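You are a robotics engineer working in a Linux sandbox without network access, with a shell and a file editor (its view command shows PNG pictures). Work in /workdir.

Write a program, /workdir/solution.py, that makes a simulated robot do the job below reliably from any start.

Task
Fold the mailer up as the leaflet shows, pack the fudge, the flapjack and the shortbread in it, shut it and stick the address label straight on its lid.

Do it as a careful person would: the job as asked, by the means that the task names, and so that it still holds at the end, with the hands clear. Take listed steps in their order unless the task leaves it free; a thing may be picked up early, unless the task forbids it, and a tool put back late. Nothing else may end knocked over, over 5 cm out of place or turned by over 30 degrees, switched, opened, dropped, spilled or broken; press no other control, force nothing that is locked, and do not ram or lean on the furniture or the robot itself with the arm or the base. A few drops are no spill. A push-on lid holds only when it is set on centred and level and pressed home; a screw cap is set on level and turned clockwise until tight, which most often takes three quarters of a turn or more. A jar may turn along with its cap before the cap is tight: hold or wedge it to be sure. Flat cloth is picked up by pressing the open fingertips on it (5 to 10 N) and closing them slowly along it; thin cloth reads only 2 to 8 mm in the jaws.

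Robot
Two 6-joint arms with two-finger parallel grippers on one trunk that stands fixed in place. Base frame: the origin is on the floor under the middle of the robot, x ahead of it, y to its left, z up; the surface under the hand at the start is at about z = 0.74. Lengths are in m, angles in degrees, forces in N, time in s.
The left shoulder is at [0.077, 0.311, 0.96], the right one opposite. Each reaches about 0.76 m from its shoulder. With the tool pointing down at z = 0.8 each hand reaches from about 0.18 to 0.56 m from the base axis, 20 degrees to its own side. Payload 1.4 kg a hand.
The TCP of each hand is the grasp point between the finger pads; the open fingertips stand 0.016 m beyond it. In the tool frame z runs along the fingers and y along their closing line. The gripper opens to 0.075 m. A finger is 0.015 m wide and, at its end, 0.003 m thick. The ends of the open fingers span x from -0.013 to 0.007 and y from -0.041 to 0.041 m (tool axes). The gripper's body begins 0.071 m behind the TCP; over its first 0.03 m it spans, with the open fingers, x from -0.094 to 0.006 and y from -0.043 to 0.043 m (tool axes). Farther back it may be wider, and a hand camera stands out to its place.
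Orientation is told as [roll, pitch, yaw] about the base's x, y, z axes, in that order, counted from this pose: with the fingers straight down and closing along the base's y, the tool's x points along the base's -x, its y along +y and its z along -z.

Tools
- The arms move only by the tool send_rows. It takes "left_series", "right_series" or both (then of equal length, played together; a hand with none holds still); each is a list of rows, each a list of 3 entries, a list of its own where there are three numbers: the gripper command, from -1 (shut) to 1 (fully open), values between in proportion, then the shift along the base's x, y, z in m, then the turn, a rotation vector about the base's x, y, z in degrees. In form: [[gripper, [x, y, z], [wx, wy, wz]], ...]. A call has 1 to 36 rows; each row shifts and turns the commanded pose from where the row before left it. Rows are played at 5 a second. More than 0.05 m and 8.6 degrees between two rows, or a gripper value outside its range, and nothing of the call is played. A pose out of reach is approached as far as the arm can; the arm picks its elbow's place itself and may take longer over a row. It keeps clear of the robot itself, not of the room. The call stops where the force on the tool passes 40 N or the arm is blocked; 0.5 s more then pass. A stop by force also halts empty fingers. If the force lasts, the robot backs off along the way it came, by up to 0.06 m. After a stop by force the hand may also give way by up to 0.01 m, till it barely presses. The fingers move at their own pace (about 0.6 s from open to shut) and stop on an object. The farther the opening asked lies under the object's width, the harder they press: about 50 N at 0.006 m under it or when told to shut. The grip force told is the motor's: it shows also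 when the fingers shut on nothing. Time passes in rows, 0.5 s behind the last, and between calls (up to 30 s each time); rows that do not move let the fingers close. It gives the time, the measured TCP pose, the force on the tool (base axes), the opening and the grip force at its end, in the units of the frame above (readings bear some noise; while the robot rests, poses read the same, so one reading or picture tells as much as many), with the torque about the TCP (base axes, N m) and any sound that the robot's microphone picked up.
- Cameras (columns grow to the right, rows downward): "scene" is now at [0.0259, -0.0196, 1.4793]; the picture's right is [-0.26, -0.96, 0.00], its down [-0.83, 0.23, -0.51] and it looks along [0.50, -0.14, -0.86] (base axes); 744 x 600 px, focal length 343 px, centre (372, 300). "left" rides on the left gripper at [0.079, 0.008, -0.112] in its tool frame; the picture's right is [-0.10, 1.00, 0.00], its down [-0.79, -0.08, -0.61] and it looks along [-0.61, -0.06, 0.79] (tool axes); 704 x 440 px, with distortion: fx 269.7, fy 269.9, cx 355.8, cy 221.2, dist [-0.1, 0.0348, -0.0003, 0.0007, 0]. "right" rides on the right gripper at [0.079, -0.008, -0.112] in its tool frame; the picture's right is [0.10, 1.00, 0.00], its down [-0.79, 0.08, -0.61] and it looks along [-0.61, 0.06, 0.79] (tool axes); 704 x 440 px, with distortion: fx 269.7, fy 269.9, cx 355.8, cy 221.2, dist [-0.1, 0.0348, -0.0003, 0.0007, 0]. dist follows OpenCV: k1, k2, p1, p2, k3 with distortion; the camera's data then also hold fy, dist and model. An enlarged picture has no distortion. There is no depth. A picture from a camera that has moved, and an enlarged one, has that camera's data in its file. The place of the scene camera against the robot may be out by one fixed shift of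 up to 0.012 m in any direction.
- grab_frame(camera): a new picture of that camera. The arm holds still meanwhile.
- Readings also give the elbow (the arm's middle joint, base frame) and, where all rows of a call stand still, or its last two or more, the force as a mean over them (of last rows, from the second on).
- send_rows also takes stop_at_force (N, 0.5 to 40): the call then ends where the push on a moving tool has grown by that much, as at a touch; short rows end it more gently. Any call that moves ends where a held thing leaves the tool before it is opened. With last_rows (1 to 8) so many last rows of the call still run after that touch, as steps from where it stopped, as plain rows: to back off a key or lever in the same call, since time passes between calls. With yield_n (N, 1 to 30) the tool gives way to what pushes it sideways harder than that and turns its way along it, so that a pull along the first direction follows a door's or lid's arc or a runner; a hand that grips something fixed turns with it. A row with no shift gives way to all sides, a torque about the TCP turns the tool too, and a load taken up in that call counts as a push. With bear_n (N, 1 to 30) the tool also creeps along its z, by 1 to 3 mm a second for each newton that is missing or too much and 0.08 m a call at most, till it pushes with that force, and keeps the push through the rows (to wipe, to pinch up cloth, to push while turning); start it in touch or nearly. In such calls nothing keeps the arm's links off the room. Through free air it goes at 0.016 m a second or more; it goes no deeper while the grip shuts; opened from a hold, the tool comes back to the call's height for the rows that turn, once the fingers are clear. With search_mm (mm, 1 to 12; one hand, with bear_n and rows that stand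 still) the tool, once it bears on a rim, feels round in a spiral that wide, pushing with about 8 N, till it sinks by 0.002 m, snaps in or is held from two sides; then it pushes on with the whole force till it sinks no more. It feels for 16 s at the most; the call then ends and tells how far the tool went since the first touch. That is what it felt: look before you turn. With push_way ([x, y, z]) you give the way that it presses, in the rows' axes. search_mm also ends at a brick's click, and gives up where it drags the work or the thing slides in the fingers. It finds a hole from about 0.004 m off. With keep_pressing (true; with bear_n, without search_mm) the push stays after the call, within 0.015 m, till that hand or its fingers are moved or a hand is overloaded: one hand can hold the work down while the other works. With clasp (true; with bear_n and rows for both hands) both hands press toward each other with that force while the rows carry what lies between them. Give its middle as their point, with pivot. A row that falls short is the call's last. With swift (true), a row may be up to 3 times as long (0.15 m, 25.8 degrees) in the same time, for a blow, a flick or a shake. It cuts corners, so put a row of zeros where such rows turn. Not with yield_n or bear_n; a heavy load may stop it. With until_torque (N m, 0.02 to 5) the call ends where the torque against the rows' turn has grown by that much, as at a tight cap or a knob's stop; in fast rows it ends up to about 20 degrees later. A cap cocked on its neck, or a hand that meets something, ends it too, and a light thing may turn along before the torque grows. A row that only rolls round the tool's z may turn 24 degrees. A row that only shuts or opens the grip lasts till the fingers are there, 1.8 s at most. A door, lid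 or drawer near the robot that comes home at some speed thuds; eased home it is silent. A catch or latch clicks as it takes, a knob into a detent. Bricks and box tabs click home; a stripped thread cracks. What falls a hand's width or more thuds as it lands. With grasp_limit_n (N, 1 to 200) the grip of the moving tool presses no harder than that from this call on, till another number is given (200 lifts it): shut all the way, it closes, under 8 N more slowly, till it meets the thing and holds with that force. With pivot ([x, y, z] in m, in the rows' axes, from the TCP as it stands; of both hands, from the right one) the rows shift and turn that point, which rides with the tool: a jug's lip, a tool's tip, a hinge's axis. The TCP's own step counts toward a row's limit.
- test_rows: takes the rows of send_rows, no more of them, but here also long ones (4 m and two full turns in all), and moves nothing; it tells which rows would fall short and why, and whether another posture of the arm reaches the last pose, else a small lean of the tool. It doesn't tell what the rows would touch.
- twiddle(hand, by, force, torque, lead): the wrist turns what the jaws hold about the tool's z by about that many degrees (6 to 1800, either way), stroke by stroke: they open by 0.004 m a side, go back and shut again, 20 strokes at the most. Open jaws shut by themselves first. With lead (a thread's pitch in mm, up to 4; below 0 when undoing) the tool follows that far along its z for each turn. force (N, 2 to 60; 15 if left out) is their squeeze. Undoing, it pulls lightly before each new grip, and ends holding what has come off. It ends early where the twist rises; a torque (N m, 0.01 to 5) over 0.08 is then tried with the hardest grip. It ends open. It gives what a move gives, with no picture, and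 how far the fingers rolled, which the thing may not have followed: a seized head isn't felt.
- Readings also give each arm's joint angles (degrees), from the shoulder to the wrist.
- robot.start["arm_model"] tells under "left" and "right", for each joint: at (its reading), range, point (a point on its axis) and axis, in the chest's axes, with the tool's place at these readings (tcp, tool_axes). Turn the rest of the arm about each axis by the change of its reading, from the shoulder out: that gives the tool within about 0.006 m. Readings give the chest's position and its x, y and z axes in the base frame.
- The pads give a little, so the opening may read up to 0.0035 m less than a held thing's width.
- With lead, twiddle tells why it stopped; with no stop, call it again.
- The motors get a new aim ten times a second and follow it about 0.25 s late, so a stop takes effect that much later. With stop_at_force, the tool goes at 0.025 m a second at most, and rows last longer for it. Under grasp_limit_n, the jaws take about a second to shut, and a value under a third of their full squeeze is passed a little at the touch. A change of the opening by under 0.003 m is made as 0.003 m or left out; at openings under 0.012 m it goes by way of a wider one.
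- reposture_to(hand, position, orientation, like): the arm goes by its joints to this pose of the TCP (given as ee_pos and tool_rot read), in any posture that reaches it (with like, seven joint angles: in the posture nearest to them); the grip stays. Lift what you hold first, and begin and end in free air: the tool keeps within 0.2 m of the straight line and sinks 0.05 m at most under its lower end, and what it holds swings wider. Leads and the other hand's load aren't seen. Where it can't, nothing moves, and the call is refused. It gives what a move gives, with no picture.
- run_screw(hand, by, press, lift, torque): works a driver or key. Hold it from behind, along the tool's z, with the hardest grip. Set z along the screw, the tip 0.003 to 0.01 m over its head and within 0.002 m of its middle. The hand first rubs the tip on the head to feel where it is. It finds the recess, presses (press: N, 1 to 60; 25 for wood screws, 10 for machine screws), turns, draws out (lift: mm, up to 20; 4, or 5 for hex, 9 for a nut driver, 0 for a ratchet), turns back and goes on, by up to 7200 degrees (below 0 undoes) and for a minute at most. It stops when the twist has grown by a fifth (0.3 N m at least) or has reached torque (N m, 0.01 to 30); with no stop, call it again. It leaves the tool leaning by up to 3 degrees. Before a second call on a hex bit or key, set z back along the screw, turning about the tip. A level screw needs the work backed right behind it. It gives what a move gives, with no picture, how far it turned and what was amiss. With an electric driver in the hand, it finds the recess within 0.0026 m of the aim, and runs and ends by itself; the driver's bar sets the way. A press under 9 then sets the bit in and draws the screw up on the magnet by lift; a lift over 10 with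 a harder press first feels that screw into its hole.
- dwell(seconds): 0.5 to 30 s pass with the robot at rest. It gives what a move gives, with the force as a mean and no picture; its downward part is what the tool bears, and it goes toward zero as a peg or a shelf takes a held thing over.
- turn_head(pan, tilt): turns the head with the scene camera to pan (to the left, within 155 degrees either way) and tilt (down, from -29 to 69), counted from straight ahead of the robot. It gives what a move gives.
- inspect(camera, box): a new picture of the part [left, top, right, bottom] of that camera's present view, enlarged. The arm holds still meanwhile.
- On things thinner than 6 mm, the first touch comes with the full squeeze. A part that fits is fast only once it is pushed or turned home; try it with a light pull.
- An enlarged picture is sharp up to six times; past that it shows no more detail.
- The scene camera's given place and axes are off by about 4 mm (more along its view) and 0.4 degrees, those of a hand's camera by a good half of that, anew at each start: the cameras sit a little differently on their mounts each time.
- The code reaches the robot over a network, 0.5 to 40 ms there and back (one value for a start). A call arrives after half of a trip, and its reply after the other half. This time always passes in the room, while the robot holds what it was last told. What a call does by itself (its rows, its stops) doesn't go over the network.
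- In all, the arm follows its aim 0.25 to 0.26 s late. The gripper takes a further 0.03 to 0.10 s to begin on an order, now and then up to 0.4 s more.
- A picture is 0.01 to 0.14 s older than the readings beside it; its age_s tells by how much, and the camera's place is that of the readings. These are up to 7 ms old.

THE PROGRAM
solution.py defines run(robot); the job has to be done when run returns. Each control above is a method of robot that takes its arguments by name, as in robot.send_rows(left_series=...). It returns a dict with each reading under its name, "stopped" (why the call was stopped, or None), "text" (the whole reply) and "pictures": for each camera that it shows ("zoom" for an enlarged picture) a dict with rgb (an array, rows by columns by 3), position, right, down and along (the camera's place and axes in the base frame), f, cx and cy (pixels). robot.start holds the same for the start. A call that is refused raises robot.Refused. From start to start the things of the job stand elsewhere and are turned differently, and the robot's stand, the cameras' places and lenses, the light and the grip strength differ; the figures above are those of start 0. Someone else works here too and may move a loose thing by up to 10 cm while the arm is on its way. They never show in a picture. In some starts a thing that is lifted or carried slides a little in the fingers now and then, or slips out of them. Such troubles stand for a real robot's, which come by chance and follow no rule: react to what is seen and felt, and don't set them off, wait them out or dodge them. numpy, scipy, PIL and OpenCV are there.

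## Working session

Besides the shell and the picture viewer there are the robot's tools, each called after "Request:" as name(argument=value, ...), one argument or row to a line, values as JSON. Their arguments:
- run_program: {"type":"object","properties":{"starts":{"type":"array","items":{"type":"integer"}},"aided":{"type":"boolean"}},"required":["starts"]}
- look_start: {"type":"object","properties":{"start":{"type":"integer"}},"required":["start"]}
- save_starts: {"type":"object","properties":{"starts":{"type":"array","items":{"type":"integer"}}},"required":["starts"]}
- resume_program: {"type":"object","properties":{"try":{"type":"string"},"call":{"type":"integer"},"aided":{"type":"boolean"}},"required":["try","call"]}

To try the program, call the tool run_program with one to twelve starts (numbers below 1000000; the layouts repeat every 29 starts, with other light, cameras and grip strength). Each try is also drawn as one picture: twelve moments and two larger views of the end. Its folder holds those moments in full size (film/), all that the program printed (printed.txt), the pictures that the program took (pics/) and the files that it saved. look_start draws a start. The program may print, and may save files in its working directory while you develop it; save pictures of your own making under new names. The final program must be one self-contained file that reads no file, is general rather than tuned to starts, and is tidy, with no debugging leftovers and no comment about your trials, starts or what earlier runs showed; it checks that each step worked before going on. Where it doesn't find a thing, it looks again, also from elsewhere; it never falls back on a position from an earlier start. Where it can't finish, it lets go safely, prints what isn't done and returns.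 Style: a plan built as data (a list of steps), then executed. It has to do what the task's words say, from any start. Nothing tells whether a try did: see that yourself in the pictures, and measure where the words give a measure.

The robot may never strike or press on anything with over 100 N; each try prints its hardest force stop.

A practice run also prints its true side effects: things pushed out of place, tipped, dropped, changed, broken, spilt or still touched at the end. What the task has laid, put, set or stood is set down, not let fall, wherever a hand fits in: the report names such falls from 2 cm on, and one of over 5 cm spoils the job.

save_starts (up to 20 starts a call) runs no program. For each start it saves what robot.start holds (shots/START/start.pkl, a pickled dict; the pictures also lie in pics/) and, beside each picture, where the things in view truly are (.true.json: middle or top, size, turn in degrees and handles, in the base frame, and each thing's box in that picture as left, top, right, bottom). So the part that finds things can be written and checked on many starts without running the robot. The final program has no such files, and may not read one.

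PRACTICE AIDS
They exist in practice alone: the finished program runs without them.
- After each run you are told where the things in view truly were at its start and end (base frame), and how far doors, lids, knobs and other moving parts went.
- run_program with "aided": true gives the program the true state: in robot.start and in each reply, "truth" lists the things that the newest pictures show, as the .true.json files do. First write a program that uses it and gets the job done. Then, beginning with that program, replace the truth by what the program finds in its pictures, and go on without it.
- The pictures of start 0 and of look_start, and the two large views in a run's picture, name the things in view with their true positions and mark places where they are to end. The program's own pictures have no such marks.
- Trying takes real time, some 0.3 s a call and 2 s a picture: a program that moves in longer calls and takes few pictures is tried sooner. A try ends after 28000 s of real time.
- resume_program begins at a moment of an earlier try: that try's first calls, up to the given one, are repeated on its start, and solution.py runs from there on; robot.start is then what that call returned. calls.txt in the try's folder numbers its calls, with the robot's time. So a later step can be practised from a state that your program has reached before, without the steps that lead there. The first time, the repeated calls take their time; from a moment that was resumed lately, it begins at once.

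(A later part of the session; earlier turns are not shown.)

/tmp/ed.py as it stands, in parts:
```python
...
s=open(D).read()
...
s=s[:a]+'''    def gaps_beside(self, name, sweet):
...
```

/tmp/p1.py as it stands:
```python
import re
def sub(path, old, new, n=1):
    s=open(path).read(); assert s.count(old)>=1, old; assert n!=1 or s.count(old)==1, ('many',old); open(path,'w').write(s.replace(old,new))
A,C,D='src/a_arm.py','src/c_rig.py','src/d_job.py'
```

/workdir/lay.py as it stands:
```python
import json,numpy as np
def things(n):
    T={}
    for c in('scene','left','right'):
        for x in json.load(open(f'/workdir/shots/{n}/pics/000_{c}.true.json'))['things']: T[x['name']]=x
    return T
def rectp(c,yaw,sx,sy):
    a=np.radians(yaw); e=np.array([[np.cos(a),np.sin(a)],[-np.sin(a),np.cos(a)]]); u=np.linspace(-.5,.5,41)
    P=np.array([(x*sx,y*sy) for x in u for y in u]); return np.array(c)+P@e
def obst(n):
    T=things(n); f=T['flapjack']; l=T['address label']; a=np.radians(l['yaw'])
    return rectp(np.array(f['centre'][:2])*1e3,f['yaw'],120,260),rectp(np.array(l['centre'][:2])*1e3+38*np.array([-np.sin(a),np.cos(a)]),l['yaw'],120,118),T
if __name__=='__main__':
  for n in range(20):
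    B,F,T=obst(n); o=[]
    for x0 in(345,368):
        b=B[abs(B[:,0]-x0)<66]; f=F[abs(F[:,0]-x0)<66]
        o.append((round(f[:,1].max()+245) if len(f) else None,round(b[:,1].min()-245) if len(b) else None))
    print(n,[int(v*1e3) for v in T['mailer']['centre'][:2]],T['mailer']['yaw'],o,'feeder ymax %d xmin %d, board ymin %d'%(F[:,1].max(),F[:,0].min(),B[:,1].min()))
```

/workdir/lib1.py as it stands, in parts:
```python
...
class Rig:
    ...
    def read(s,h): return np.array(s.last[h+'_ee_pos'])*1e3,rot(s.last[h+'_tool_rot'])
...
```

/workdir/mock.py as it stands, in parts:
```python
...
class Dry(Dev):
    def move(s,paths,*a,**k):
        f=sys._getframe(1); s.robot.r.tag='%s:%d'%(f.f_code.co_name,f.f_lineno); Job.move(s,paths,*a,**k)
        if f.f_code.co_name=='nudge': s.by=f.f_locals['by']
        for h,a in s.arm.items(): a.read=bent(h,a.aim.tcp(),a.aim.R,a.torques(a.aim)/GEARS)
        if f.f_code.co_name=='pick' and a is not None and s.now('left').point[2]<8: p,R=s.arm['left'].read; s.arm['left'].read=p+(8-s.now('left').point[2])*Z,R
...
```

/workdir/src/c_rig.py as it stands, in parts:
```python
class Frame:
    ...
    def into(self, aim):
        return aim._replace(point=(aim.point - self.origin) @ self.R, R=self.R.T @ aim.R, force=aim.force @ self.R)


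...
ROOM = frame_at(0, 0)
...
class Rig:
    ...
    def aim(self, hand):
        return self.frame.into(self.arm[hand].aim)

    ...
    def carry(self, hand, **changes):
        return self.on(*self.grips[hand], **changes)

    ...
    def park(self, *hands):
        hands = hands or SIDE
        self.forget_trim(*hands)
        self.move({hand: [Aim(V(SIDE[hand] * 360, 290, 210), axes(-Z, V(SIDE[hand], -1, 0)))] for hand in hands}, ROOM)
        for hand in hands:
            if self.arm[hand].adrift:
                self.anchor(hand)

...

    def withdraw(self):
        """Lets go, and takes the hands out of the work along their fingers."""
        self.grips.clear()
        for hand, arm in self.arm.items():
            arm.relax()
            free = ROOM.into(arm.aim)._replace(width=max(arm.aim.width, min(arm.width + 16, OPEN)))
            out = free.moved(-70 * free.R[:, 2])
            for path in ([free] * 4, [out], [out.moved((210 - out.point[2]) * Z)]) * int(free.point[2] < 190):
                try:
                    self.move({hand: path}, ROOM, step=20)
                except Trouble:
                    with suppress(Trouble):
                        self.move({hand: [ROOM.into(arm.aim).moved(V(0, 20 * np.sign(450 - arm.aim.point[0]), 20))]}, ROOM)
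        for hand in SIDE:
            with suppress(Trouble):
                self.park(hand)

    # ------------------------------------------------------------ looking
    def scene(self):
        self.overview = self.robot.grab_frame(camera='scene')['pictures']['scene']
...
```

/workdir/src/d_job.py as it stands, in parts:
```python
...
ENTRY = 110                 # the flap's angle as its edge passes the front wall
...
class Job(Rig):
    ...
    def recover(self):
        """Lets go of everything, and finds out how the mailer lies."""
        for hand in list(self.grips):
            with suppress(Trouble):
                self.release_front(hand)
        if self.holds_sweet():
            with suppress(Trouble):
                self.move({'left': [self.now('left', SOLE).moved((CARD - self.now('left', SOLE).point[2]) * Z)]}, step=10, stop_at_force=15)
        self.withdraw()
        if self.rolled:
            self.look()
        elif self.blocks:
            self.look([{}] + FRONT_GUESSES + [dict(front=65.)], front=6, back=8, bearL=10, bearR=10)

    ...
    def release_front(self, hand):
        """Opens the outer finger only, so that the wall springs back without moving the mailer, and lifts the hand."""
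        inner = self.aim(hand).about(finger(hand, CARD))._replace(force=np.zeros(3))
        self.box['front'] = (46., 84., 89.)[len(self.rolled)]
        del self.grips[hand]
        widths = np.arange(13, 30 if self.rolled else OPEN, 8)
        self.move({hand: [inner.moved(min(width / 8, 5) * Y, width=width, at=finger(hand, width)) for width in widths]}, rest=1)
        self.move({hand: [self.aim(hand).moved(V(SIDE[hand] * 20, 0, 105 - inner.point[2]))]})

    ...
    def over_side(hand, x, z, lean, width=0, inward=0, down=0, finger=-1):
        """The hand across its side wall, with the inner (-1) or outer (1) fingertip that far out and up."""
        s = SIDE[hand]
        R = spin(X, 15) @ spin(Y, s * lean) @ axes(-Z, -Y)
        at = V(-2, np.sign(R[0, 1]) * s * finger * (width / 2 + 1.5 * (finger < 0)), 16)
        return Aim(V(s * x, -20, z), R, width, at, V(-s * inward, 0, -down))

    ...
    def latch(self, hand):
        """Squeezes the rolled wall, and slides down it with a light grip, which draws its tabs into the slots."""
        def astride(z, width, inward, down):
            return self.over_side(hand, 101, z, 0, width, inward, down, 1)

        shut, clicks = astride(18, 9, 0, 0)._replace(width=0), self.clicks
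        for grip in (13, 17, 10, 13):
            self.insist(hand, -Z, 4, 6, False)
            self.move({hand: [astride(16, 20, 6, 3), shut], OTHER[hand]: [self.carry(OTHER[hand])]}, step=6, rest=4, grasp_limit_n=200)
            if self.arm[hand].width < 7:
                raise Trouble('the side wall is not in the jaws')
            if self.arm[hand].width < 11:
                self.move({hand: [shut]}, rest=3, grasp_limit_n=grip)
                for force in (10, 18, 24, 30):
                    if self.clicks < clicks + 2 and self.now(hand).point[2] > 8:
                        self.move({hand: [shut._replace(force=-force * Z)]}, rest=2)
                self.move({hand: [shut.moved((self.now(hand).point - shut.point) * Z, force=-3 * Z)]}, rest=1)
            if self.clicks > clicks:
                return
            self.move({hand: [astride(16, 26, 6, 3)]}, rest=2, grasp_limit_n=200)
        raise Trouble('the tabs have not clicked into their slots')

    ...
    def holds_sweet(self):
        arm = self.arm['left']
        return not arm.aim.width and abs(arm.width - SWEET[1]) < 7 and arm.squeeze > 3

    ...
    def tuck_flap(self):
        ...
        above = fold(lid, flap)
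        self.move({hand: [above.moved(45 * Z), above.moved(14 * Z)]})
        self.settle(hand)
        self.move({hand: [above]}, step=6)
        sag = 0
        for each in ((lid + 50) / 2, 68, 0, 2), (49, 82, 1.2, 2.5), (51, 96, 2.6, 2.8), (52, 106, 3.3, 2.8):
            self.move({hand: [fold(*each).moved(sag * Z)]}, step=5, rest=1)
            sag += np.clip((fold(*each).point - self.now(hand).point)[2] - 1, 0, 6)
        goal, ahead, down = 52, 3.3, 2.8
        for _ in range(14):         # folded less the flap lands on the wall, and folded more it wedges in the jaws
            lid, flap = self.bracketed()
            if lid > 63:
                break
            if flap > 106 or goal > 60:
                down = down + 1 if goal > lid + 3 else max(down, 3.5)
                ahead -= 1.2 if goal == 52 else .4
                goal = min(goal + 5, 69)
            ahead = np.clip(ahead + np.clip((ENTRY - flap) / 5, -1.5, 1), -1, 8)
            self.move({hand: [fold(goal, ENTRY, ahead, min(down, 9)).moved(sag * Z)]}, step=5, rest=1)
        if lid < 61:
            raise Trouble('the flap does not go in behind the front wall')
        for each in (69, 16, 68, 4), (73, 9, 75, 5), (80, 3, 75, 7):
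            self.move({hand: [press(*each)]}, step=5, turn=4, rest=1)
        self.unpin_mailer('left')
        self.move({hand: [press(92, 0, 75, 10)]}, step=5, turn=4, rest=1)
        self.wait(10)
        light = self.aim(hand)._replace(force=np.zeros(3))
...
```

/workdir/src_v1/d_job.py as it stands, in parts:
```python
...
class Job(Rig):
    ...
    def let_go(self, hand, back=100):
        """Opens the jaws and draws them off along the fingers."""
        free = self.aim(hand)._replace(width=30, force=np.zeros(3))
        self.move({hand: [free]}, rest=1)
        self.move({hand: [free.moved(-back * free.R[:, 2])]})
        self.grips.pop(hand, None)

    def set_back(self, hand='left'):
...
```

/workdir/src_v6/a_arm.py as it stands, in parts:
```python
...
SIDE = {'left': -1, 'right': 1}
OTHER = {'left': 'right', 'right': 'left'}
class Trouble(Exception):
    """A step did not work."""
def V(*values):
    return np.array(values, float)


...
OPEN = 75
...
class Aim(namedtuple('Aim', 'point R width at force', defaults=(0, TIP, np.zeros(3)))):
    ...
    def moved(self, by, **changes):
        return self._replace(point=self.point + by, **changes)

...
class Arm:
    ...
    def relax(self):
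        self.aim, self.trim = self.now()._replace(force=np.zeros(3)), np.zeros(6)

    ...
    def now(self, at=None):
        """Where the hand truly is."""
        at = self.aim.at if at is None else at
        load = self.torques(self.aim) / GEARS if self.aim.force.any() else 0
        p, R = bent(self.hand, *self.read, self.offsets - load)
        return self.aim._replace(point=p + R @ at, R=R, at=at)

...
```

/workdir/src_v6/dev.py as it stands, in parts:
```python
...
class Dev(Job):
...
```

```bash
cd /workdir; cp -r src src_v7; python3 - <<'EOF'
exec(open('/tmp/p1.py').read())
sub(D,'''        goal, ahead, down = 52, 3.3, 2.8
''','''        goal, ahead, down, before = 52, 3.3, 2.8, 0
''')
sub(D,'''            if flap > 106 or goal > 60:
                down = down''','''            if goal > 60 and lid < before + 1 and flap < 116:
                ahead += 1.7
            elif flap > 106 or goal > 60:
                down = down''')
sub(D,'''            ahead = np.clip(ahead + np.clip((ENTRY - flap) / 5, -1.5, 1), -1, 8)
''','''            ahead, before = np.clip(ahead + np.clip((ENTRY - flap) / 5, -1.5, 1), -1, 8), lid
''')
sub(D,'''        for grip in (13, 17, 10, 13):''','''        for grip in (13, 13, 16, 10, 13, 16):''')
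sub(D,'''                    if self.clicks < clicks + 2 and self.now(hand).point[2] > 8:''','''                    if self.clicks < clicks + 2 and self.now(hand).point[2] > 8 and self.arm[hand].squeeze < grip + 12:''')
sub(D,'''        for hand in list(self.grips):
            with suppress(Trouble):
                self.release_front(hand)
        if self.holds_sweet():''','''        for hand in list(self.grips):
            self.withdraw(OTHER[hand], OPEN)
            with suppress(Trouble):
                self.release_front(hand)
        self.grips.clear()
        if self.holds_sweet():''')
sub(D,'''        self.withdraw()
        if self.rolled:''','''        for hand in SIDE:
            self.withdraw(hand, 16)
        for hand in SIDE:
            with suppress(Trouble):
                self.park(hand)
        if self.rolled:''')
sub(C,'''    def withdraw(self):
        """Lets go, and takes the hands out of the work along their fingers."""
        self.grips.clear()
        for hand, arm in self.arm.items():
            arm.relax()
            free = ROOM.into(arm.aim)._replace(width=max(arm.aim.width, min(arm.width + 16, OPEN)))
            out = free.moved(-70 * free.R[:, 2])
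            for path in ([free] * 4, [out], [out.moved((210 - out.point[2]) * Z)]) * int(free.point[2] < 190):
                try:
                    self.move({hand: path}, ROOM, step=20)
                except Trouble:
                    with suppress(Trouble):
                        self.move({hand: [ROOM.into(arm.aim).moved(V(0, 20 * np.sign(450 - arm.aim.point[0]), 20))]}, ROOM)
        for hand in SIDE:
            with suppress(Trouble):
                self.park(hand)
''','''    def withdraw(self, hand, wider):
        """Opens the jaws by that much, and takes the hand out of the work along its fingers."""
        arm = self.arm[hand]
        arm.relax()
        free = ROOM.into(arm.aim)._replace(width=max(arm.aim.width, min(arm.width + wider, OPEN)))
        out = free.moved(-70 * free.R[:, 2])
        for path in ([free] * 4, [out], [out.moved((210 - out.point[2]) * Z)]) * int(free.point[2] < 190):
            try:
                self.move({hand: path}, ROOM, step=20)
            except Trouble:
                with suppress(Trouble):
                    self.move({hand: [ROOM.into(arm.aim).moved(V(0, 20 * np.sign(450 - arm.aim.point[0]), 20))]}, ROOM)
''')
EOF
grep -n "withdraw" src/*.py mock.py; ls runs/102_start10 runs/101_start11 | head -60; sed -n 1,60p src/a_arm.py | head -62
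```

```text
src/c_rig.py:217:    def withdraw(self, hand, wider):
src/d_job.py:36:            self.withdraw(OTHER[hand], OPEN)
src/d_job.py:44:            self.withdraw(hand, 16)
runs/101_start11:
calls.txt
film
film.png
log.txt
pics
printed.txt
solution.py
state_00.pkl
state_01.pkl
state_02.pkl
state_03.pkl
state_04.pkl
state_05.pkl
state_06.pkl
state_07.pkl
state_08.pkl
state_09.pkl
state_10.pkl
state_11.pkl
state_12.pkl
state_13.pkl
state_14.pkl
state_15.pkl
state_16.pkl
state_17.pkl
state_18.pkl
state_19.pkl
state_20.pkl
state_21.pkl

runs/102_start10:
calls.txt
film
film.png
log.txt
pics
printed.txt
solution.py
state_05.pkl
state_06.pkl
state_07.pkl
"""Folds a roll-end mailer, packs three sweets in it, shuts it and labels it.

Lengths are in mm, angles in degrees, forces in N. The mailer's own frame has its origin under the
middle of its base, X to the right, Y toward the lid and Z up.
"""
import copy
import re
from collections import namedtuple
from contextlib import suppress

import cv2
import numpy as np
from scipy.spatial.transform import Rotation

X, Y, Z = np.eye(3)
SIDE = {'left': -1, 'right': 1}
OTHER = {'left': 'right', 'right': 'left'}


class Trouble(Exception):
    """A step did not work."""


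def V(*values):
    return np.array(values, float)


def sin(degrees):
    return np.sin(np.radians(degrees))


def cos(degrees):
    return np.cos(np.radians(degrees))


def atan(y, x):
    return np.degrees(np.arctan2(y, x))


def norm(v):
    return float(np.linalg.norm(v))


def unit(v):
    return np.asarray(v, float) / norm(v)


def cross(a, b):
    return V(a[1] * b[2] - a[2] * b[1], a[2] * b[0] - a[0] * b[2], a[0] * b[1] - a[1] * b[0])


def spin(axis, degrees):
    k = np.array([[0, -axis[2], axis[1]], [axis[2], 0, -axis[0]], [-axis[1], axis[0], 0]])
    return np.eye(3) + sin(degrees) * k + (1 - cos(degrees)) * k @ k


def Rw(vector):
    return Rotation.from_rotvec(vector, degrees=True).as_matrix()
```

```bash
cd /workdir; python3 - <<'EOF'
exec(open('/tmp/p1.py').read())
sub(D,'''        for hand in list(self.grips):
            self.withdraw(OTHER[hand], OPEN)
            with suppress(Trouble):
                self.release_front(hand)
        self.grips.clear()
''','''        holders, self.grips = self.grips, {}
        for hand in holders:
            self.withdraw(OTHER[hand], OPEN)
            with suppress(Trouble):
                self.release_front(hand)
''')
sub(D,'''        del self.grips[hand]
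''','''        self.grips.pop(hand, None)
''')
EOF
cat > e.py <<'EOF'
TRIES=3
LAST=10
class D2(Dev):
    failed=()
    def latch(s, hand):
        if hand not in s.failed:
            s.failed += (hand,)
            a=s.over_side(hand, 101, 18, 0, 9, 0, 0, 1)._replace(width=0)
            s.move({hand: [s.over_side(hand, 101, 16, 0, 20, 6, 3, 1), a], OTHER[hand]: [s.carry(OTHER[hand])]}, step=6, rest=4, grasp_limit_n=200)
            s.move({hand: [s.over_side(hand, 101, 16, 0, 26, 6, 3, 1)]}, rest=2, grasp_limit_n=200)
            raise Trouble('forced')
        Dev.latch(s, hand)
DEV=D2
PEEK={'withdraw':'scene'}
EOF
./mk 101_start11 05
```

```text
resume 101_start11 125
```

Request:
resume_program(
  try="101_start11",
  call=125,
  aided=true,
)

```text
start 11: the program ran to its end; ended at 436 s after 126 calls; force stops 0; side effects: bakes box front is still touched; picture: runs/103_start11/film.png
truly, at the start (base frame, m): mailer middle [0.342, -0.106, 0.741], turned -85.0 degrees; fudge middle [0.335, 0.254, 0.756], turned -86.0 degrees; mailer inside top [0.346, -0.106, 0.743], turned -85.0 degrees; flapjack middle [0.422, 0.264, 0.756], turned -83.0 degrees; shortbread middle [0.508, 0.275, 0.756], turned -80.0 degrees; address label middle [0.362, -0.491, 0.815], turned -59.0 degrees; orange t-shirt middle [0.321, 0.461, 0.751], its own corners (two of the hem, then the upper outer ends) [[0.44, 0.485, 0.753], [0.438, 0.42, 0.749], [0.352, 0.391, 0.749], [0.353, 0.534, 0.751]], the middle of its top edge [0.446, 0.464, 0.748], 27% lying open; mailer front wall middle [0.246, -0.114, 0.741], turned to 0.0 degrees (shut 90.0, open 0.0); mailer right front ear middle [0.257, -0.236, 0.741], turned to -0.0 degrees (shut 90.0, open 0.0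); mailer right outer wall middle [0.352, -0.239, 0.741], turned to 0.0 degrees (shut 90.0, open 0.0); mailer right wall top middle [0.355, -0.277, 0.741], turned to 0.0 degrees (shut 90.0, open 0.0); mailer back wall middle [0.438, -0.099, 0.741], turned to -0.0 degrees (shut 90.0, open 0.0); mailer right back ear middle [0.446, -0.221, 0.741], turned to 0.0 degrees (shut 90.0, open 0.0); mailer right inner wall middle [0.358, -0.314, 0.741], turned to 0.0 degrees (shut 90.0, open 0.0); mailer left front ear middle [0.237, 0.008, 0.741], turned to -0.0 degrees (shut 90.0, open 0.0); mailer left outer wall middle [0.331, 0.026, 0.741], turned to 0.0 degrees (shut 90.0, open 0.0)
truly, at the end (base frame, m): mailer middle [0.391, 0.008, 0.742], turned -88.0 degrees; fudge middle [0.335, 0.254, 0.756], turned -86.0 degrees; mailer inside top [0.395, 0.008, 0.743], turned -88.0 degrees; flapjack middle [0.422, 0.264, 0.756], turned -83.0 degrees; shortbread middle [0.508, 0.275, 0.756], turned -80.0 degrees; address label middle [0.362, -0.491, 0.815], turned -59.0 degrees; mailer left front ear middle [0.353, 0.102, 0.775], turned to 89.6 degrees (shut 90.0, open 0.0); mailer front wall middle [0.329, 0.005, 0.776], turned to 89.4 degrees (shut 90.0, open 0.0); mailer left inner wall middle [0.388, 0.099, 0.778], turned to 99.2 degrees (shut 90.0, open 0.0); mailer left wall top middle [0.387, 0.103, 0.811], turned to 80.2 degrees (shut 90.0, open 0.0); mailer left outer wall middle [0.387, 0.106, 0.776], turned to 89.7 degrees (shut 90.0, open 0.0); mailer left back ear middle [0.422, 0.104, 0.775], turned to 89.6 degrees (shut 90.0, open 0.0); mailer back wall middle [0.453, 0.01, 0.776], turned to 89.2 degrees (shut 90.0, open 0.0); mailer left lid wing middle [0.451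, 0.123, 0.871], turned to 0.8 degrees (shut 90.0, open 0.0); mailer right front ear middle [0.361, -0.089, 0.775], turned to 89.6 degrees (shut 90.0, open 0.0); mailer lid middle [0.456, 0.01, 0.87], turned to -1.4 degrees (shut 90.0, open 0.0)
truly, parts that move: mailer front wall turns from 90 (shut) to 0 (open) degrees: 0 at the start, -36.8 to 91.1 on the way, 89.4 at the end; mailer right front ear turns from 90 (shut) to 0 (open) degrees: -0 at the start, -0 to 142.4 on the way, 89.6 at the end; mailer right outer wall turns from 90 (shut) to 0 (open) degrees: 0 at the start, -1.8 to 90.4 on the way, 89.7 at the end; mailer right wall top turns from 90 (shut) to 0 (open) degrees: 0 at the start, -0.2 to 99.2 on the way, 80.3 at the end; mailer back wall turns from 90 (shut) to 0 (open) degrees: -0 at the start, -0.1 to 151.3 on the way, 89.2 at the end; mailer right back ear turns from 90 (shut) to 0 (open) degrees: 0 at the start, -21.7 to 165.2 on the way, 89.6 at the end; mailer right inner wall turns from 90 (shut) to 0 (open) degrees: 0 at the start, -0.1 to 109.5 on the way, 99 at the end; mailer left front ear turns from 90 (shut) to 0 (open) degrees: -0 at the start, -0 to 137.2 on the way, 89.6 at the end
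Trying to roll in the left wall: forced.
Trying to roll in the right wall: forced.
```

```bash
cd /workdir; cat lz | head -12; ./lz 103 '/!! step 6/,/saved 06/' 230 | head -50
```

```text
#!/bin/bash
# lz RUN [awk range]: compact log
awk "${2:-1}" /workdir/runs/$1*/log.txt | grep -av "park\|withdraw\|settle\|stand_aside\|  zoom" | sed -E 's/(fear|bear|outer|top|inner|wing)[LR]=[0-9]+ ?//g; s/\[0\.8[0-9]*, 0\.8[0-9]*\]//; s/LAB\([^)]*\) ?//; s/\]\[[^]]*\] F/] F/g; s/ t0//g; s/(front|back)[=~](8[6-9]|9[0-2]) ?//g; s/array//; s/ +/ /g' | cut -c1-${3:-150}
!! step 6 roll in the left wall [('roll_side', 1262), ('latch', 1870)] Trouble('forced')
140 254s release_front:1082 r [-1.7 -1.2 -1. ] F[ 0 1 -1] w69.4/0 M(407 -70 0|-90) front=51 back~84
141 255s release_front:1083 r [-2.4 -2.3 -1.1] F[-1 6 -1] w69.4/0 M(407 -70 0|-90) front=51 back~84
 fit (400.2 -74.7|-90.8) front=50 back=84 bearR=-21 q0.56 bearL~3.7
 fit (399.9 -74.9|-90.7) back=84 bearR=-21 q0.49 front~2.3 bearL~3.6
 fit (399.9 -75.0|-90.7) front=22 back=84 bearR=-21 q0.50 front~2.1 bearL~4.1
 fit (400.2 -74.7|-90.8) front=50 back=84 bearR=-21 q0.56 bearL~3.2
 fit (400.2 -74.7|-90.8) front=50 back=84 bearR=-21 q0.56 bearL~3.7
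 fit (399.8 -75.0|-90.7) front=65 back=84 bearR=-21 q0.53 front~6.0 bearL~3.4
 fit (400.1 -74.8|-90.8) front=50 back=84 bearR=-21 q0.55 
155 270s grip_front:1068 r [1.1 1. 1.6] F[2 0 4] w74.9/0 M(407 -70 0|-90) front=51 bearR=-21 back=84 
156 273s grip_front:1069 r [-3.9 6. 3.7] F[0 0 2] w2.1/53 M(413 -67 0|-90) bearR=-21 back=82 
157 274s grip_front:1074 r [-1.4 0.4 0.6] F[ 0 6 -2] w2.1/53 M(414 -67 1|-90) bearR=-21 back=82 
 fit (408.1 -71.6|-91.2) back=84 bearR=-21 q0.40 outerL~2.2 topL~7.5 innerL~7.7
 fit (408.1 -71.7|-91.0) back=84 bearR=-21 q0.48 topL~10.0 innerL~10.0
 fit (407.9 -71.4|-91.1) back=84 bearR=-21 q0.55 topL~5.7 innerL~5.5
159 278s roll_side:1257 l [-0.4 0.7 -0.2] F[-2 -1 4] w74.9/0 M(414 -67 1|-90) 
160 282s roll_side:1259 l [ 1. -13.3 -10.6] F[1 2 2] w62.4/0 r [-4.4 3.1 2.5] F[2 0 0] w2.1/53 M(416 -60 2|-91 t1) back=82
161 STOP stopped in row 5 (left hand): the held thing left the tool; the comman
161 283s roll_side:1260 l [-10.9 -16.2 -7.1] F[1 1 0] w39.5/0 r [-0.9 0.7 0.6] F[1 0 1] w2.1/53 M(414 -63 1|-91) back=83
162 STOP stopped in row 8 (left hand): the held thing left the tool; the comman
162 286s roll_side:1261 l [ -9.8 -20.6 -2.8] F[1 1 0] w31.2/0 M(414 -65 1|-91) back=83
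163 288s latch:1276 l [ 1.6 -13.6 -5.6] F[1 0 0] w8.3/52 r [3.4 2.1 0.4] F[ 2 0 -1] w2.1/53 M(416 -69 1|-91) bearR=-21
164 289s latch:1280 l [ 1.9 -13.2 -5.9] F[ 1 0 -1] w9.1/14 M(417 -69 1|-91) bearR=-21
165 291s latch:1283 l [ 2.8 -13.1 -6.3] F[2 2 9] w9.1/14 M(417 -69 1|-91) bearR=-21
166 292s latch:1283 l [ 3.7 -14.1 -7.5] F[-1 -2 15] w9.1/14 M(417 -69 1|-91) bearR=-21
167 SOUND ['heard: click, click'] ['heard']
167 293s latch:1283 l [ 4.3 -14.4 -10. ] F[-1 -1 20] w9.1/15 heard: click, click M(417 -69 1|-91) bearR=-21
168 294s latch:1284 l [ 2.6 -13.2 0.1] F[-5 -6 6] w9.1/14 M(417 -69 1|-91) bearR=-21
169 295s roll_side:1265 l [ 4. -11.6 -3.5] F[-2 -2 2] w22.1/0 M(417 -69 1|-91) 
170 296s let_go:1100 l [ 6.9 -3.5 -2.4] F[0 0 0] w29.9/0 M(417 -69 1|-91) 
171 297s let_go:1101 l [ 9.5 0.9 -6.4] F[ 1 1 -2] w29.9/0 M(417 -67 1|-92) 
== saved 06 at call 171 297s M(417 -67 1|-92) 
```

```bash
cd /workdir; grep -a "withdraw\|saved\|!!" runs/103*/log.txt | sed -E 's/\[0\.8[0-9]*, 0\.8[0-9]*\]//; s/LAB\([^)]*\) ?//; s/\]\[[^]]*\] F/] F/g' | cut -c1-200; ls runs/103*/pics | head -40 | tr '\n' ' '
```

```text
!! step 6 roll in the left wall [('roll_side', 1262), ('latch', 1870)] Trouble('forced')
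134 248s withdraw:774 l [ 2.9 -0.5 -2. ] F[0 0 1] w74.9/0 M(398 -73 1|-91 t0) fearL=90 innerL=109 outerL=90 topL=69 bearL=90 front=89 back=86
136 250s withdraw:774 l [ 4.8 -0.6 -5.2] F[ 2  3 -2] w74.9/0 M(398 -73 1|-91 t0) topL=69 fearL=90 innerL=109 outerL=90 front=89 bearL=90
138 252s withdraw:774 l [ 4.3  0.6 -4.1] F[-1  1 -3] w74.9/0 M(398 -73 1|-91 t0) front=89 bearR=-21 back=86 topL=69
142 256s withdraw:774 r [-2.4 -1.1 -0.3] F[ 0  0 -2] w74.9/0 M(407 -70 0|-90 t0) front=51 innerL=58 fearL=79 back~84
144 258s withdraw:774 r [-2.8 -2.8 -2.2] F[ 1  3 -5] w74.9/0 M(407 -70 0|-90 t0) innerL=58 fearL=79 topL=45 front=51 back~84
146 259s withdraw:774 r [-1.9 -1.4 -2.8] F[ 0 -1 -4] w74.9/0 M(407 -70 0|-90 t0) innerL=58 fearL=79 topL=45 outerL=51 bearL=82 back~84
== saved 06 at call 171 297s M(417 -67 1|-92 t0) topL=80 fearL=90 innerL=99 outerL=90 front=89 bearL=90
== saved 07 at call 176 308s M(416 -67 1|-91 t0) front=89 bearR=-21 back=88 fearL=90 innerL=99
== saved 08 at call 198 358s M(388 5 1|-89 t0) fearL=90 front=89 innerL=99 topL=80 outerL=90 bearL=90 back=89 fearR=82
!! step 9 roll in the right wall [('roll_side', 1262), ('latch', 1870)] Trouble('forced')
207 377s withdraw:774 r [-2.3 -0.5  0.2] F[ 1 -1  1] w74.9/0 M(388 8 1|-88 t0) fearR=90 innerR=109 outerR=90 fearL=90 topR=69 front=90 bearR=90 innerL=99 topL=80 outerL=90
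209 378s withdraw:774 r [-1.8 -0.6 -3.1] F[ 3 -5 -2] w74.9/0 M(388 8 1|-88 t0) fearL=90 topR=69 front=90 fearR=90 innerL=99 topL=80 outerL=90 innerR=109 outerR=90 bearL=90
211 380s withdraw:774 r [-3.7 -0.4 -2.9] F[ 4 -3 -5] w74.9/0 M(388 8 1|-88 t0) fearL=90 front=90 innerL=99 topL=80 outerL=90 bearL=90 back=89
215 384s withdraw:774 l [-0.   0.2  0.3] F[0 1 0] w45.0/0 M(388 8 0|-88 t0) topL=80 fearL=90 innerL=99 outerL=90 front=90 bearL=90 topR=69
217 385s withdraw:774 l [ 0.1 -0.1 -1.8] F[ 3  2 -1] w45.0/0 M(388 8 0|-88 t0) topL=80 fearL=90 outerL=90 innerL=99 topR=69 bearL=90 back~89
219 386s withdraw:774 l [ 0.6  0.4 -2.1] F[-1 -1 -3] w45.0/0 M(388 8 0|-88 t0) topR=69 topL=80 fearR=90 innerR=109 fearL=90 outerR=90 back~89
== saved 09 at call 247 426s M(392 8 1|-88 t0) fearL=90 topR=80 front=89 fearR=90 innerL=99 topL=80 outerL=90 innerR=99 outerR=90 bearL=90
== saved 10 at call 251 436s M(391 8 1|-88 t0) fearL=90 front=89 innerL=99 topL=80 outerL=90 bearL=90 back=89 fearR=90
152_zoom.json 152_zoom.png 163_zoom.json 163_zoom.png 165_zoom.json 165_zoom.png 167_zoom.json 167_zoom.png 172_zoom.json 172_zoom.png 174_zoom.json 174_zoom.png 176_zoom.json 176_zoom.png 181_zoom.json 181_zoom.png 183_zoom.json 183_zoom.png 188_zoom.json 188_zoom.png 213_zoom.json 213_zoom.png 219_zoom.json 219_zoom.png 233_zoom.json 233_zoom.png 244_zoom.json 244_zoom.png 246_zoom.json 246_zoom.png 248_zoom.json 248_zoom.png 252_zoom.json 252_zoom.png 254_zoom.json 254_zoom.png 256_zoom.json 256_zoom.png 261_zoom.json 261_zoom.png 
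```

```bash
cd /workdir; echo "TRIES=4" > e.py; ./mk; python3 mock.py 10 2>&1 | tail -5
```

```text
10 526s ('right', 40, 0) -7; NUDGE[12. 40.] room16; ('right', 40, 10) 8; grip('right', 70, 13, 25); 02 y-4; 04 y0; 05 y-0; 08 y76; 11 y40
```

Request:
run_program(
  starts=[29,30,31,33,34,35,36,38,39,41,42,43],
  aided=true,
)

```text
start 29: the program ran to its end; ended at 711 s after 426 calls; force stops 0; side effects: none; picture: runs/104_start29/film.png
truly, at the start (base frame, m): mailer middle [0.452, -0.091, 0.741], turned -61.0 degrees; fudge middle [0.386, 0.269, 0.756], turned -99.0 degrees; mailer inside top [0.456, -0.089, 0.743], turned -61.0 degrees; flapjack middle [0.472, 0.259, 0.756], turned -96.0 degrees; shortbread middle [0.559, 0.25, 0.756], turned -93.0 degrees; address label middle [0.478, -0.478, 0.815], turned -63.0 degrees; mailer front wall middle [0.369, -0.138, 0.741], turned to 0.0 degrees (shut 90.0, open 0.0); orange t-shirt middle [0.421, 0.461, 0.751], its own corners (two of the hem, then the upper outer ends) [[0.54, 0.485, 0.753], [0.538, 0.42, 0.749], [0.452, 0.391, 0.749], [0.453, 0.534, 0.751]], the middle of its top edge [0.546, 0.464, 0.748], 27% lying open; mailer left front ear middle [0.31, -0.03, 0.741], turned to -0.0 degrees (shut 90.0, open 0.0); mailer right front ear middle [0.43, -0.244, 0.741], turned to -0.0 degrees (shut 90.0, open 0.0); mailer left outer wall middle [0.387, 0.025, 0.741], turned to 0.0 degrees (shut 90.0, open 0.0); mailer left wall top middle [0.369, 0.058, 0.741], turned to 0.0 degrees (shut 90.0, open 0.0); mailer right outer wall middle [0.517, -0.207, 0.741], turned to 0.0 degrees (shut 90.0, open 0.0); mailer left inner wall middle [0.35, 0.091, 0.741], turned to 0.0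 degrees (shut 90.0, open 0.0); mailer back wall middle [0.536, -0.044, 0.741], turned to -0.0 degrees (shut 90.0, open 0.0); mailer right wall top middle [0.536, -0.24, 0.741], turned to 0.0 degrees (shut 90.0, open 0.0)
truly, at the end (base frame, m): mailer middle [0.449, -0.04, 0.741], turned -92.0 degrees; mailer inside top [0.453, -0.041, 0.743], turned -92.0 degrees; shortbread middle [0.456, -0.041, 0.751], turned -2.0 degrees; address label middle [0.441, -0.064, 0.81], turned -92.0 degrees; orange t-shirt middle [0.421, 0.461, 0.751], its own corners (two of the hem, then the upper outer ends) [[0.54, 0.485, 0.753], [0.538, 0.42, 0.749], [0.452, 0.391, 0.749], [0.453, 0.534, 0.751]], the middle of its top edge [0.546, 0.464, 0.748], 27% lying open; home bakes board middle [0.472, 0.259, 0.744], turned -96.0 degrees; label feeder middle [0.512, -0.46, 0.777], turned -63.0 degrees; mailer right wall top middle [0.445, -0.135, 0.811], turned to 86.1 degrees (shut 90.0, open 0.0); mailer right front ear middle [0.411, -0.134, 0.775], turned to 89.5 degrees (shut 90.0, open 0.0); mailer right outer wall middle [0.445, -0.139, 0.776], turned to 89.7 degrees (shut 90.0, open 0.0); mailer right inner wall middle [0.445, -0.132, 0.777], turned to 94.2 degrees (shut 90.0, open 0.0); mailer right lid wing middle [0.446, -0.128, 0.782], turned to 88.1 degrees (shut 90.0, open 0.0); mailer left wall top middle [0.452, 0.055, 0.811], turned to 88.0 degrees (shut 90.0, open 0.0); mailer left front ear middle [0.418, 0.056, 0.775], turned to 89.5 degrees (shut 90.0, open 0.0); mailer left outer wall middle [0.453, 0.058, 0.776], turned to 89.6 degrees (shut 90.0, open 0.0); mailer left inner wall middle [0.452, 0.051, 0.777], turned to 92.4 degrees (shut 90.0, open 0.0)
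truly, parts that move: mailer front wall turns from 90 (shut) to 0 (open) degrees: 0 at the start, -37.7 to 96.5 on the way, 89.3 at the end; mailer left front ear turns from 90 (shut) to 0 (open) degrees: -0 at the start, -0 to 141.1 on the way, 89.5 at the end; mailer right front ear turns from 90 (shut) to 0 (open) degrees: -0 at the start, -0.1 to 144.1 on the way, 89.5 at the end; mailer left outer wall turns from 90 (shut) to 0 (open) degrees: 0 at the start, -1.8 to 90.4 on the way, 89.6 at the end; mailer left wall top turns from 90 (shut) to 0 (open) degrees: 0 at the start, 0 to 99.3 on the way, 88 at the end; mailer right outer wall turns from 90 (shut) to 0 (open) degrees: 0 at the start, -2.2 to 90.4 on the way, 89.7 at the end; mailer left inner wall turns from 90 (shut) to 0 (open) degrees: 0 at the start, -0.1 to 110.3 on the way, 92.4 at the end; mailer back wall turns from 90 (shut) to 0 (open) degrees: -0 at the start, -0.1 to 150.4 on the way, 91.1 at the end
Trying to turn in the left ears: the front wall is not firmly in the jaws.
Trying to pack the flapjack: the flapjack is not firmly in the jaws.
The label lies 0.5 degrees off straight.

start 30: the program ran to its end; ended at 672 s after 391 calls; force stops 0; side effects: none; picture: runs/104_start30/film.png
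truly, at the start (base frame, m): mailer middle [0.474, 0.014, 0.741], turned -123.0 degrees; fudge middle [0.406, 0.292, 0.756], turned -75.0 degrees; mailer inside top [0.477, 0.012, 0.743], turned -123.0 degrees; flapjack middle [0.488, 0.32, 0.756], turned -72.0 degrees; shortbread middle [0.571, 0.347, 0.756], turned -69.0 degrees; address label middle [0.451, -0.29, 0.815], turned -111.0 degrees; label feeder middle [0.486, -0.304, 0.777], turned -111.0 degrees; orange t-shirt middle [0.42, 0.561, 0.751], its own corners (two of the hem, then the upper outer ends) [[0.54, 0.585, 0.753], [0.538, 0.52, 0.749], [0.452, 0.491, 0.749], [0.453, 0.634, 0.751]], the middle of its top edge [0.545, 0.564, 0.748], 27% lying open; mailer right inner wall middle [0.36, -0.16, 0.741], turned to 0.0 degrees (shut 90.0, open 0.0); mailer right wall top middle [0.38, -0.129, 0.741], turned to 0.0 degrees (shut 90.0, open 0.0); mailer right outer wall middle [0.401, -0.097, 0.741], turned to 0.0 degrees (shut 90.0, open 0.0); home bakes board middle [0.488, 0.32, 0.744], turned -72.0 degrees; mailer right back ear middle [0.486, -0.14, 0.741], turned to 0.0 degrees (shut 90.0, open 0.0); mailer right lid wing middle [0.572, -0.185, 0.741], turned to 0.0 degrees (shut 90.0, open 0.0); mailer right front ear middle [0.327, -0.036, 0.741], turned to -0.0 degrees (shut 90.0, open 0.0)
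truly, at the end (base frame, m): mailer middle [0.455, -0.034, 0.741], turned -91.0 degrees; shortbread middle [0.458, -0.034, 0.751], turned -1.0 degrees; address label middle [0.454, -0.055, 0.81], turned -91.0 degrees; label feeder middle [0.486, -0.304, 0.777], turned -111.0 degrees; home bakes board middle [0.48, 0.33, 0.744], turned -77.0 degrees; orange t-shirt middle [0.42, 0.561, 0.751], its own corners (two of the hem, then the upper outer ends) [[0.54, 0.585, 0.753], [0.538, 0.52, 0.749], [0.452, 0.491, 0.749], [0.453, 0.634, 0.751]], the middle of its top edge [0.545, 0.564, 0.748], 27% lying open; mailer right wall top middle [0.454, -0.129, 0.811], turned to 84.2 degrees (shut 90.0, open 0.0); mailer right front ear middle [0.419, -0.128, 0.775], turned to 89.6 degrees (shut 90.0, open 0.0); mailer right outer wall middle [0.454, -0.132, 0.776], turned to 89.7 degrees (shut 90.0, open 0.0); mailer right inner wall middle [0.454, -0.125, 0.777], turned to 96.1 degrees (shut 90.0, open 0.0); mailer right lid wing middle [0.455, -0.121, 0.782], turned to 88.1 degrees (shut 90.0, open 0.0); mailer left wall top middle [0.455, 0.062, 0.811], turned to 84.7 degrees (shut 90.0, open 0.0); mailer left front ear middle [0.421, 0.062, 0.775], turned to 89.6 degrees (shut 90.0, open 0.0); mailer left outer wall middle [0.455, 0.065, 0.776], turned to 89.7 degrees (shut 90.0, open 0.0); mailer left inner wall middle [0.455, 0.058, 0.777], turned to 95.5 degrees (shut 90.0, open 0.0); mailer left lid wing middle [0.456, 0.054, 0.782], turned to 88.3 degrees (shut 90.0, open 0.0)
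truly, parts that move: mailer right inner wall turns from 90 (shut) to 0 (open) degrees: 0 at the start, -2.8 to 104.3 on the way, 96.1 at the end; mailer right wall top turns from 90 (shut) to 0 (open) degrees: 0 at the start, -3.2 to 99.2 on the way, 84.2 at the end; mailer right outer wall turns from 90 (shut) to 0 (open) degrees: 0 at the start, -6.7 to 90.4 on the way, 89.7 at the end; mailer right back ear turns from 90 (shut) to 0 (open) degrees: 0 at the start, -20.3 to 164.9 on the way, 89.6 at the end; mailer right lid wing turns from 90 (shut) to 0 (open) degrees: 0 at the start, 0 to 95.3 on the way, 88.1 at the end; mailer right front ear turns from 90 (shut) to 0 (open) degrees: -0 at the start, -0 to 144.6 on the way, 89.6 at the end; mailer left front ear turns from 90 (shut) to 0 (open) degrees: -0 at the start, -0 to 142.5 on the way, 89.6 at the end; mailer front wall turns from 90 (shut) to 0 (open) degrees: 0 at the start, -36.4 to 93.5 on the way, 89.3 at the end
The label lies 0.8 degrees off straight.

start 31: the program ran to its end; ended at 698 s after 405 calls; force stops 0; side effects: none; picture: runs/104_start31/film.png
truly, at the start (base frame, m): mailer middle [0.441, -0.147, 0.741], turned -88.0 degrees; fudge middle [0.406, 0.218, 0.756], turned -101.0 degrees; mailer inside top [0.445, -0.147, 0.743], turned -88.0 degrees; flapjack middle [0.493, 0.206, 0.756], turned -98.0 degrees; shortbread middle [0.579, 0.194, 0.756], turned -95.0 degrees; address label middle [0.461, -0.51, 0.815], turned -57.0 degrees; orange t-shirt middle [0.42, 0.411, 0.751], its own corners (two of the hem, then the upper outer ends) [[0.54, 0.435, 0.753], [0.538, 0.37, 0.749], [0.452, 0.341, 0.749], [0.453, 0.484, 0.751]], the middle of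 its top edge [0.546, 0.414, 0.748], 27% lying open; mailer front wall middle [0.346, -0.15, 0.741], turned to 0.0 degrees (shut 90.0, open 0.0); mailer right front ear middle [0.351, -0.273, 0.741], turned to -0.0 degrees (shut 90.0, open 0.0); mailer left front ear middle [0.342, -0.028, 0.741], turned to -0.0 degrees (shut 90.0, open 0.0); mailer right outer wall middle [0.446, -0.28, 0.741], turned to 0.0 degrees (shut 90.0, open 0.0); mailer left outer wall middle [0.437, -0.014, 0.741], turned to 0.0 degrees (shut 90.0, open 0.0); mailer right wall top middle [0.447, -0.318, 0.741], turned to 0.0 degrees (shut 90.0, open 0.0); mailer left wall top middle [0.435, 0.024, 0.741], turned to 0.0 degrees (shut 90.0, open 0.0); mailer back wall middle [0.537, -0.144, 0.741], turned to -0.0 degrees (shut 90.0, open 0.0); mailer right inner wall middle [0.449, -0.355, 0.741], turned to 0.0 degrees (shut 90.0, open 0.0)
truly, at the end (base frame, m): mailer middle [0.442, -0.018, 0.741], turned -89.0 degrees; mailer inside top [0.446, -0.018, 0.743], turned -89.0 degrees; shortbread middle [0.45, -0.018, 0.751], turned 1.0 degrees; address label middle [0.443, -0.04, 0.81], turned -91.0 degrees; orange t-shirt middle [0.42, 0.411, 0.751], its own corners (two of the hem, then the upper outer ends) [[0.54, 0.435, 0.753], [0.538, 0.37, 0.749], [0.452, 0.341, 0.749], [0.453, 0.484, 0.751]], the middle of its top edge [0.546, 0.414, 0.748], 27% lying open; label feeder middle [0.493, -0.49, 0.777], turned -57.0 degrees; mailer right wall top middle [0.444, -0.113, 0.811], turned to 85.0 degrees (shut 90.0, open 0.0); mailer right front ear middle [0.409, -0.114, 0.775], turned to 89.6 degrees (shut 90.0, open 0.0); mailer right outer wall middle [0.444, -0.117, 0.776], turned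 to 89.7 degrees (shut 90.0, open 0.0); mailer right inner wall middle [0.444, -0.11, 0.777], turned to 95.3 degrees (shut 90.0, open 0.0); mailer right lid wing middle [0.444, -0.106, 0.782], turned to 88.1 degrees (shut 90.0, open 0.0); home bakes board middle [0.493, 0.206, 0.744], turned -98.0 degrees; mailer left wall top middle [0.441, 0.077, 0.811], turned to 84.1 degrees (shut 90.0, open 0.0); mailer left front ear middle [0.407, 0.076, 0.775], turned to 89.5 degrees (shut 90.0, open 0.0); mailer left outer wall middle [0.441, 0.08, 0.776], turned to 89.6 degrees (shut 90.0, open 0.0); mailer left inner wall middle [0.441, 0.073, 0.777], turned to 95.5 degrees (shut 90.0, open 0.0)
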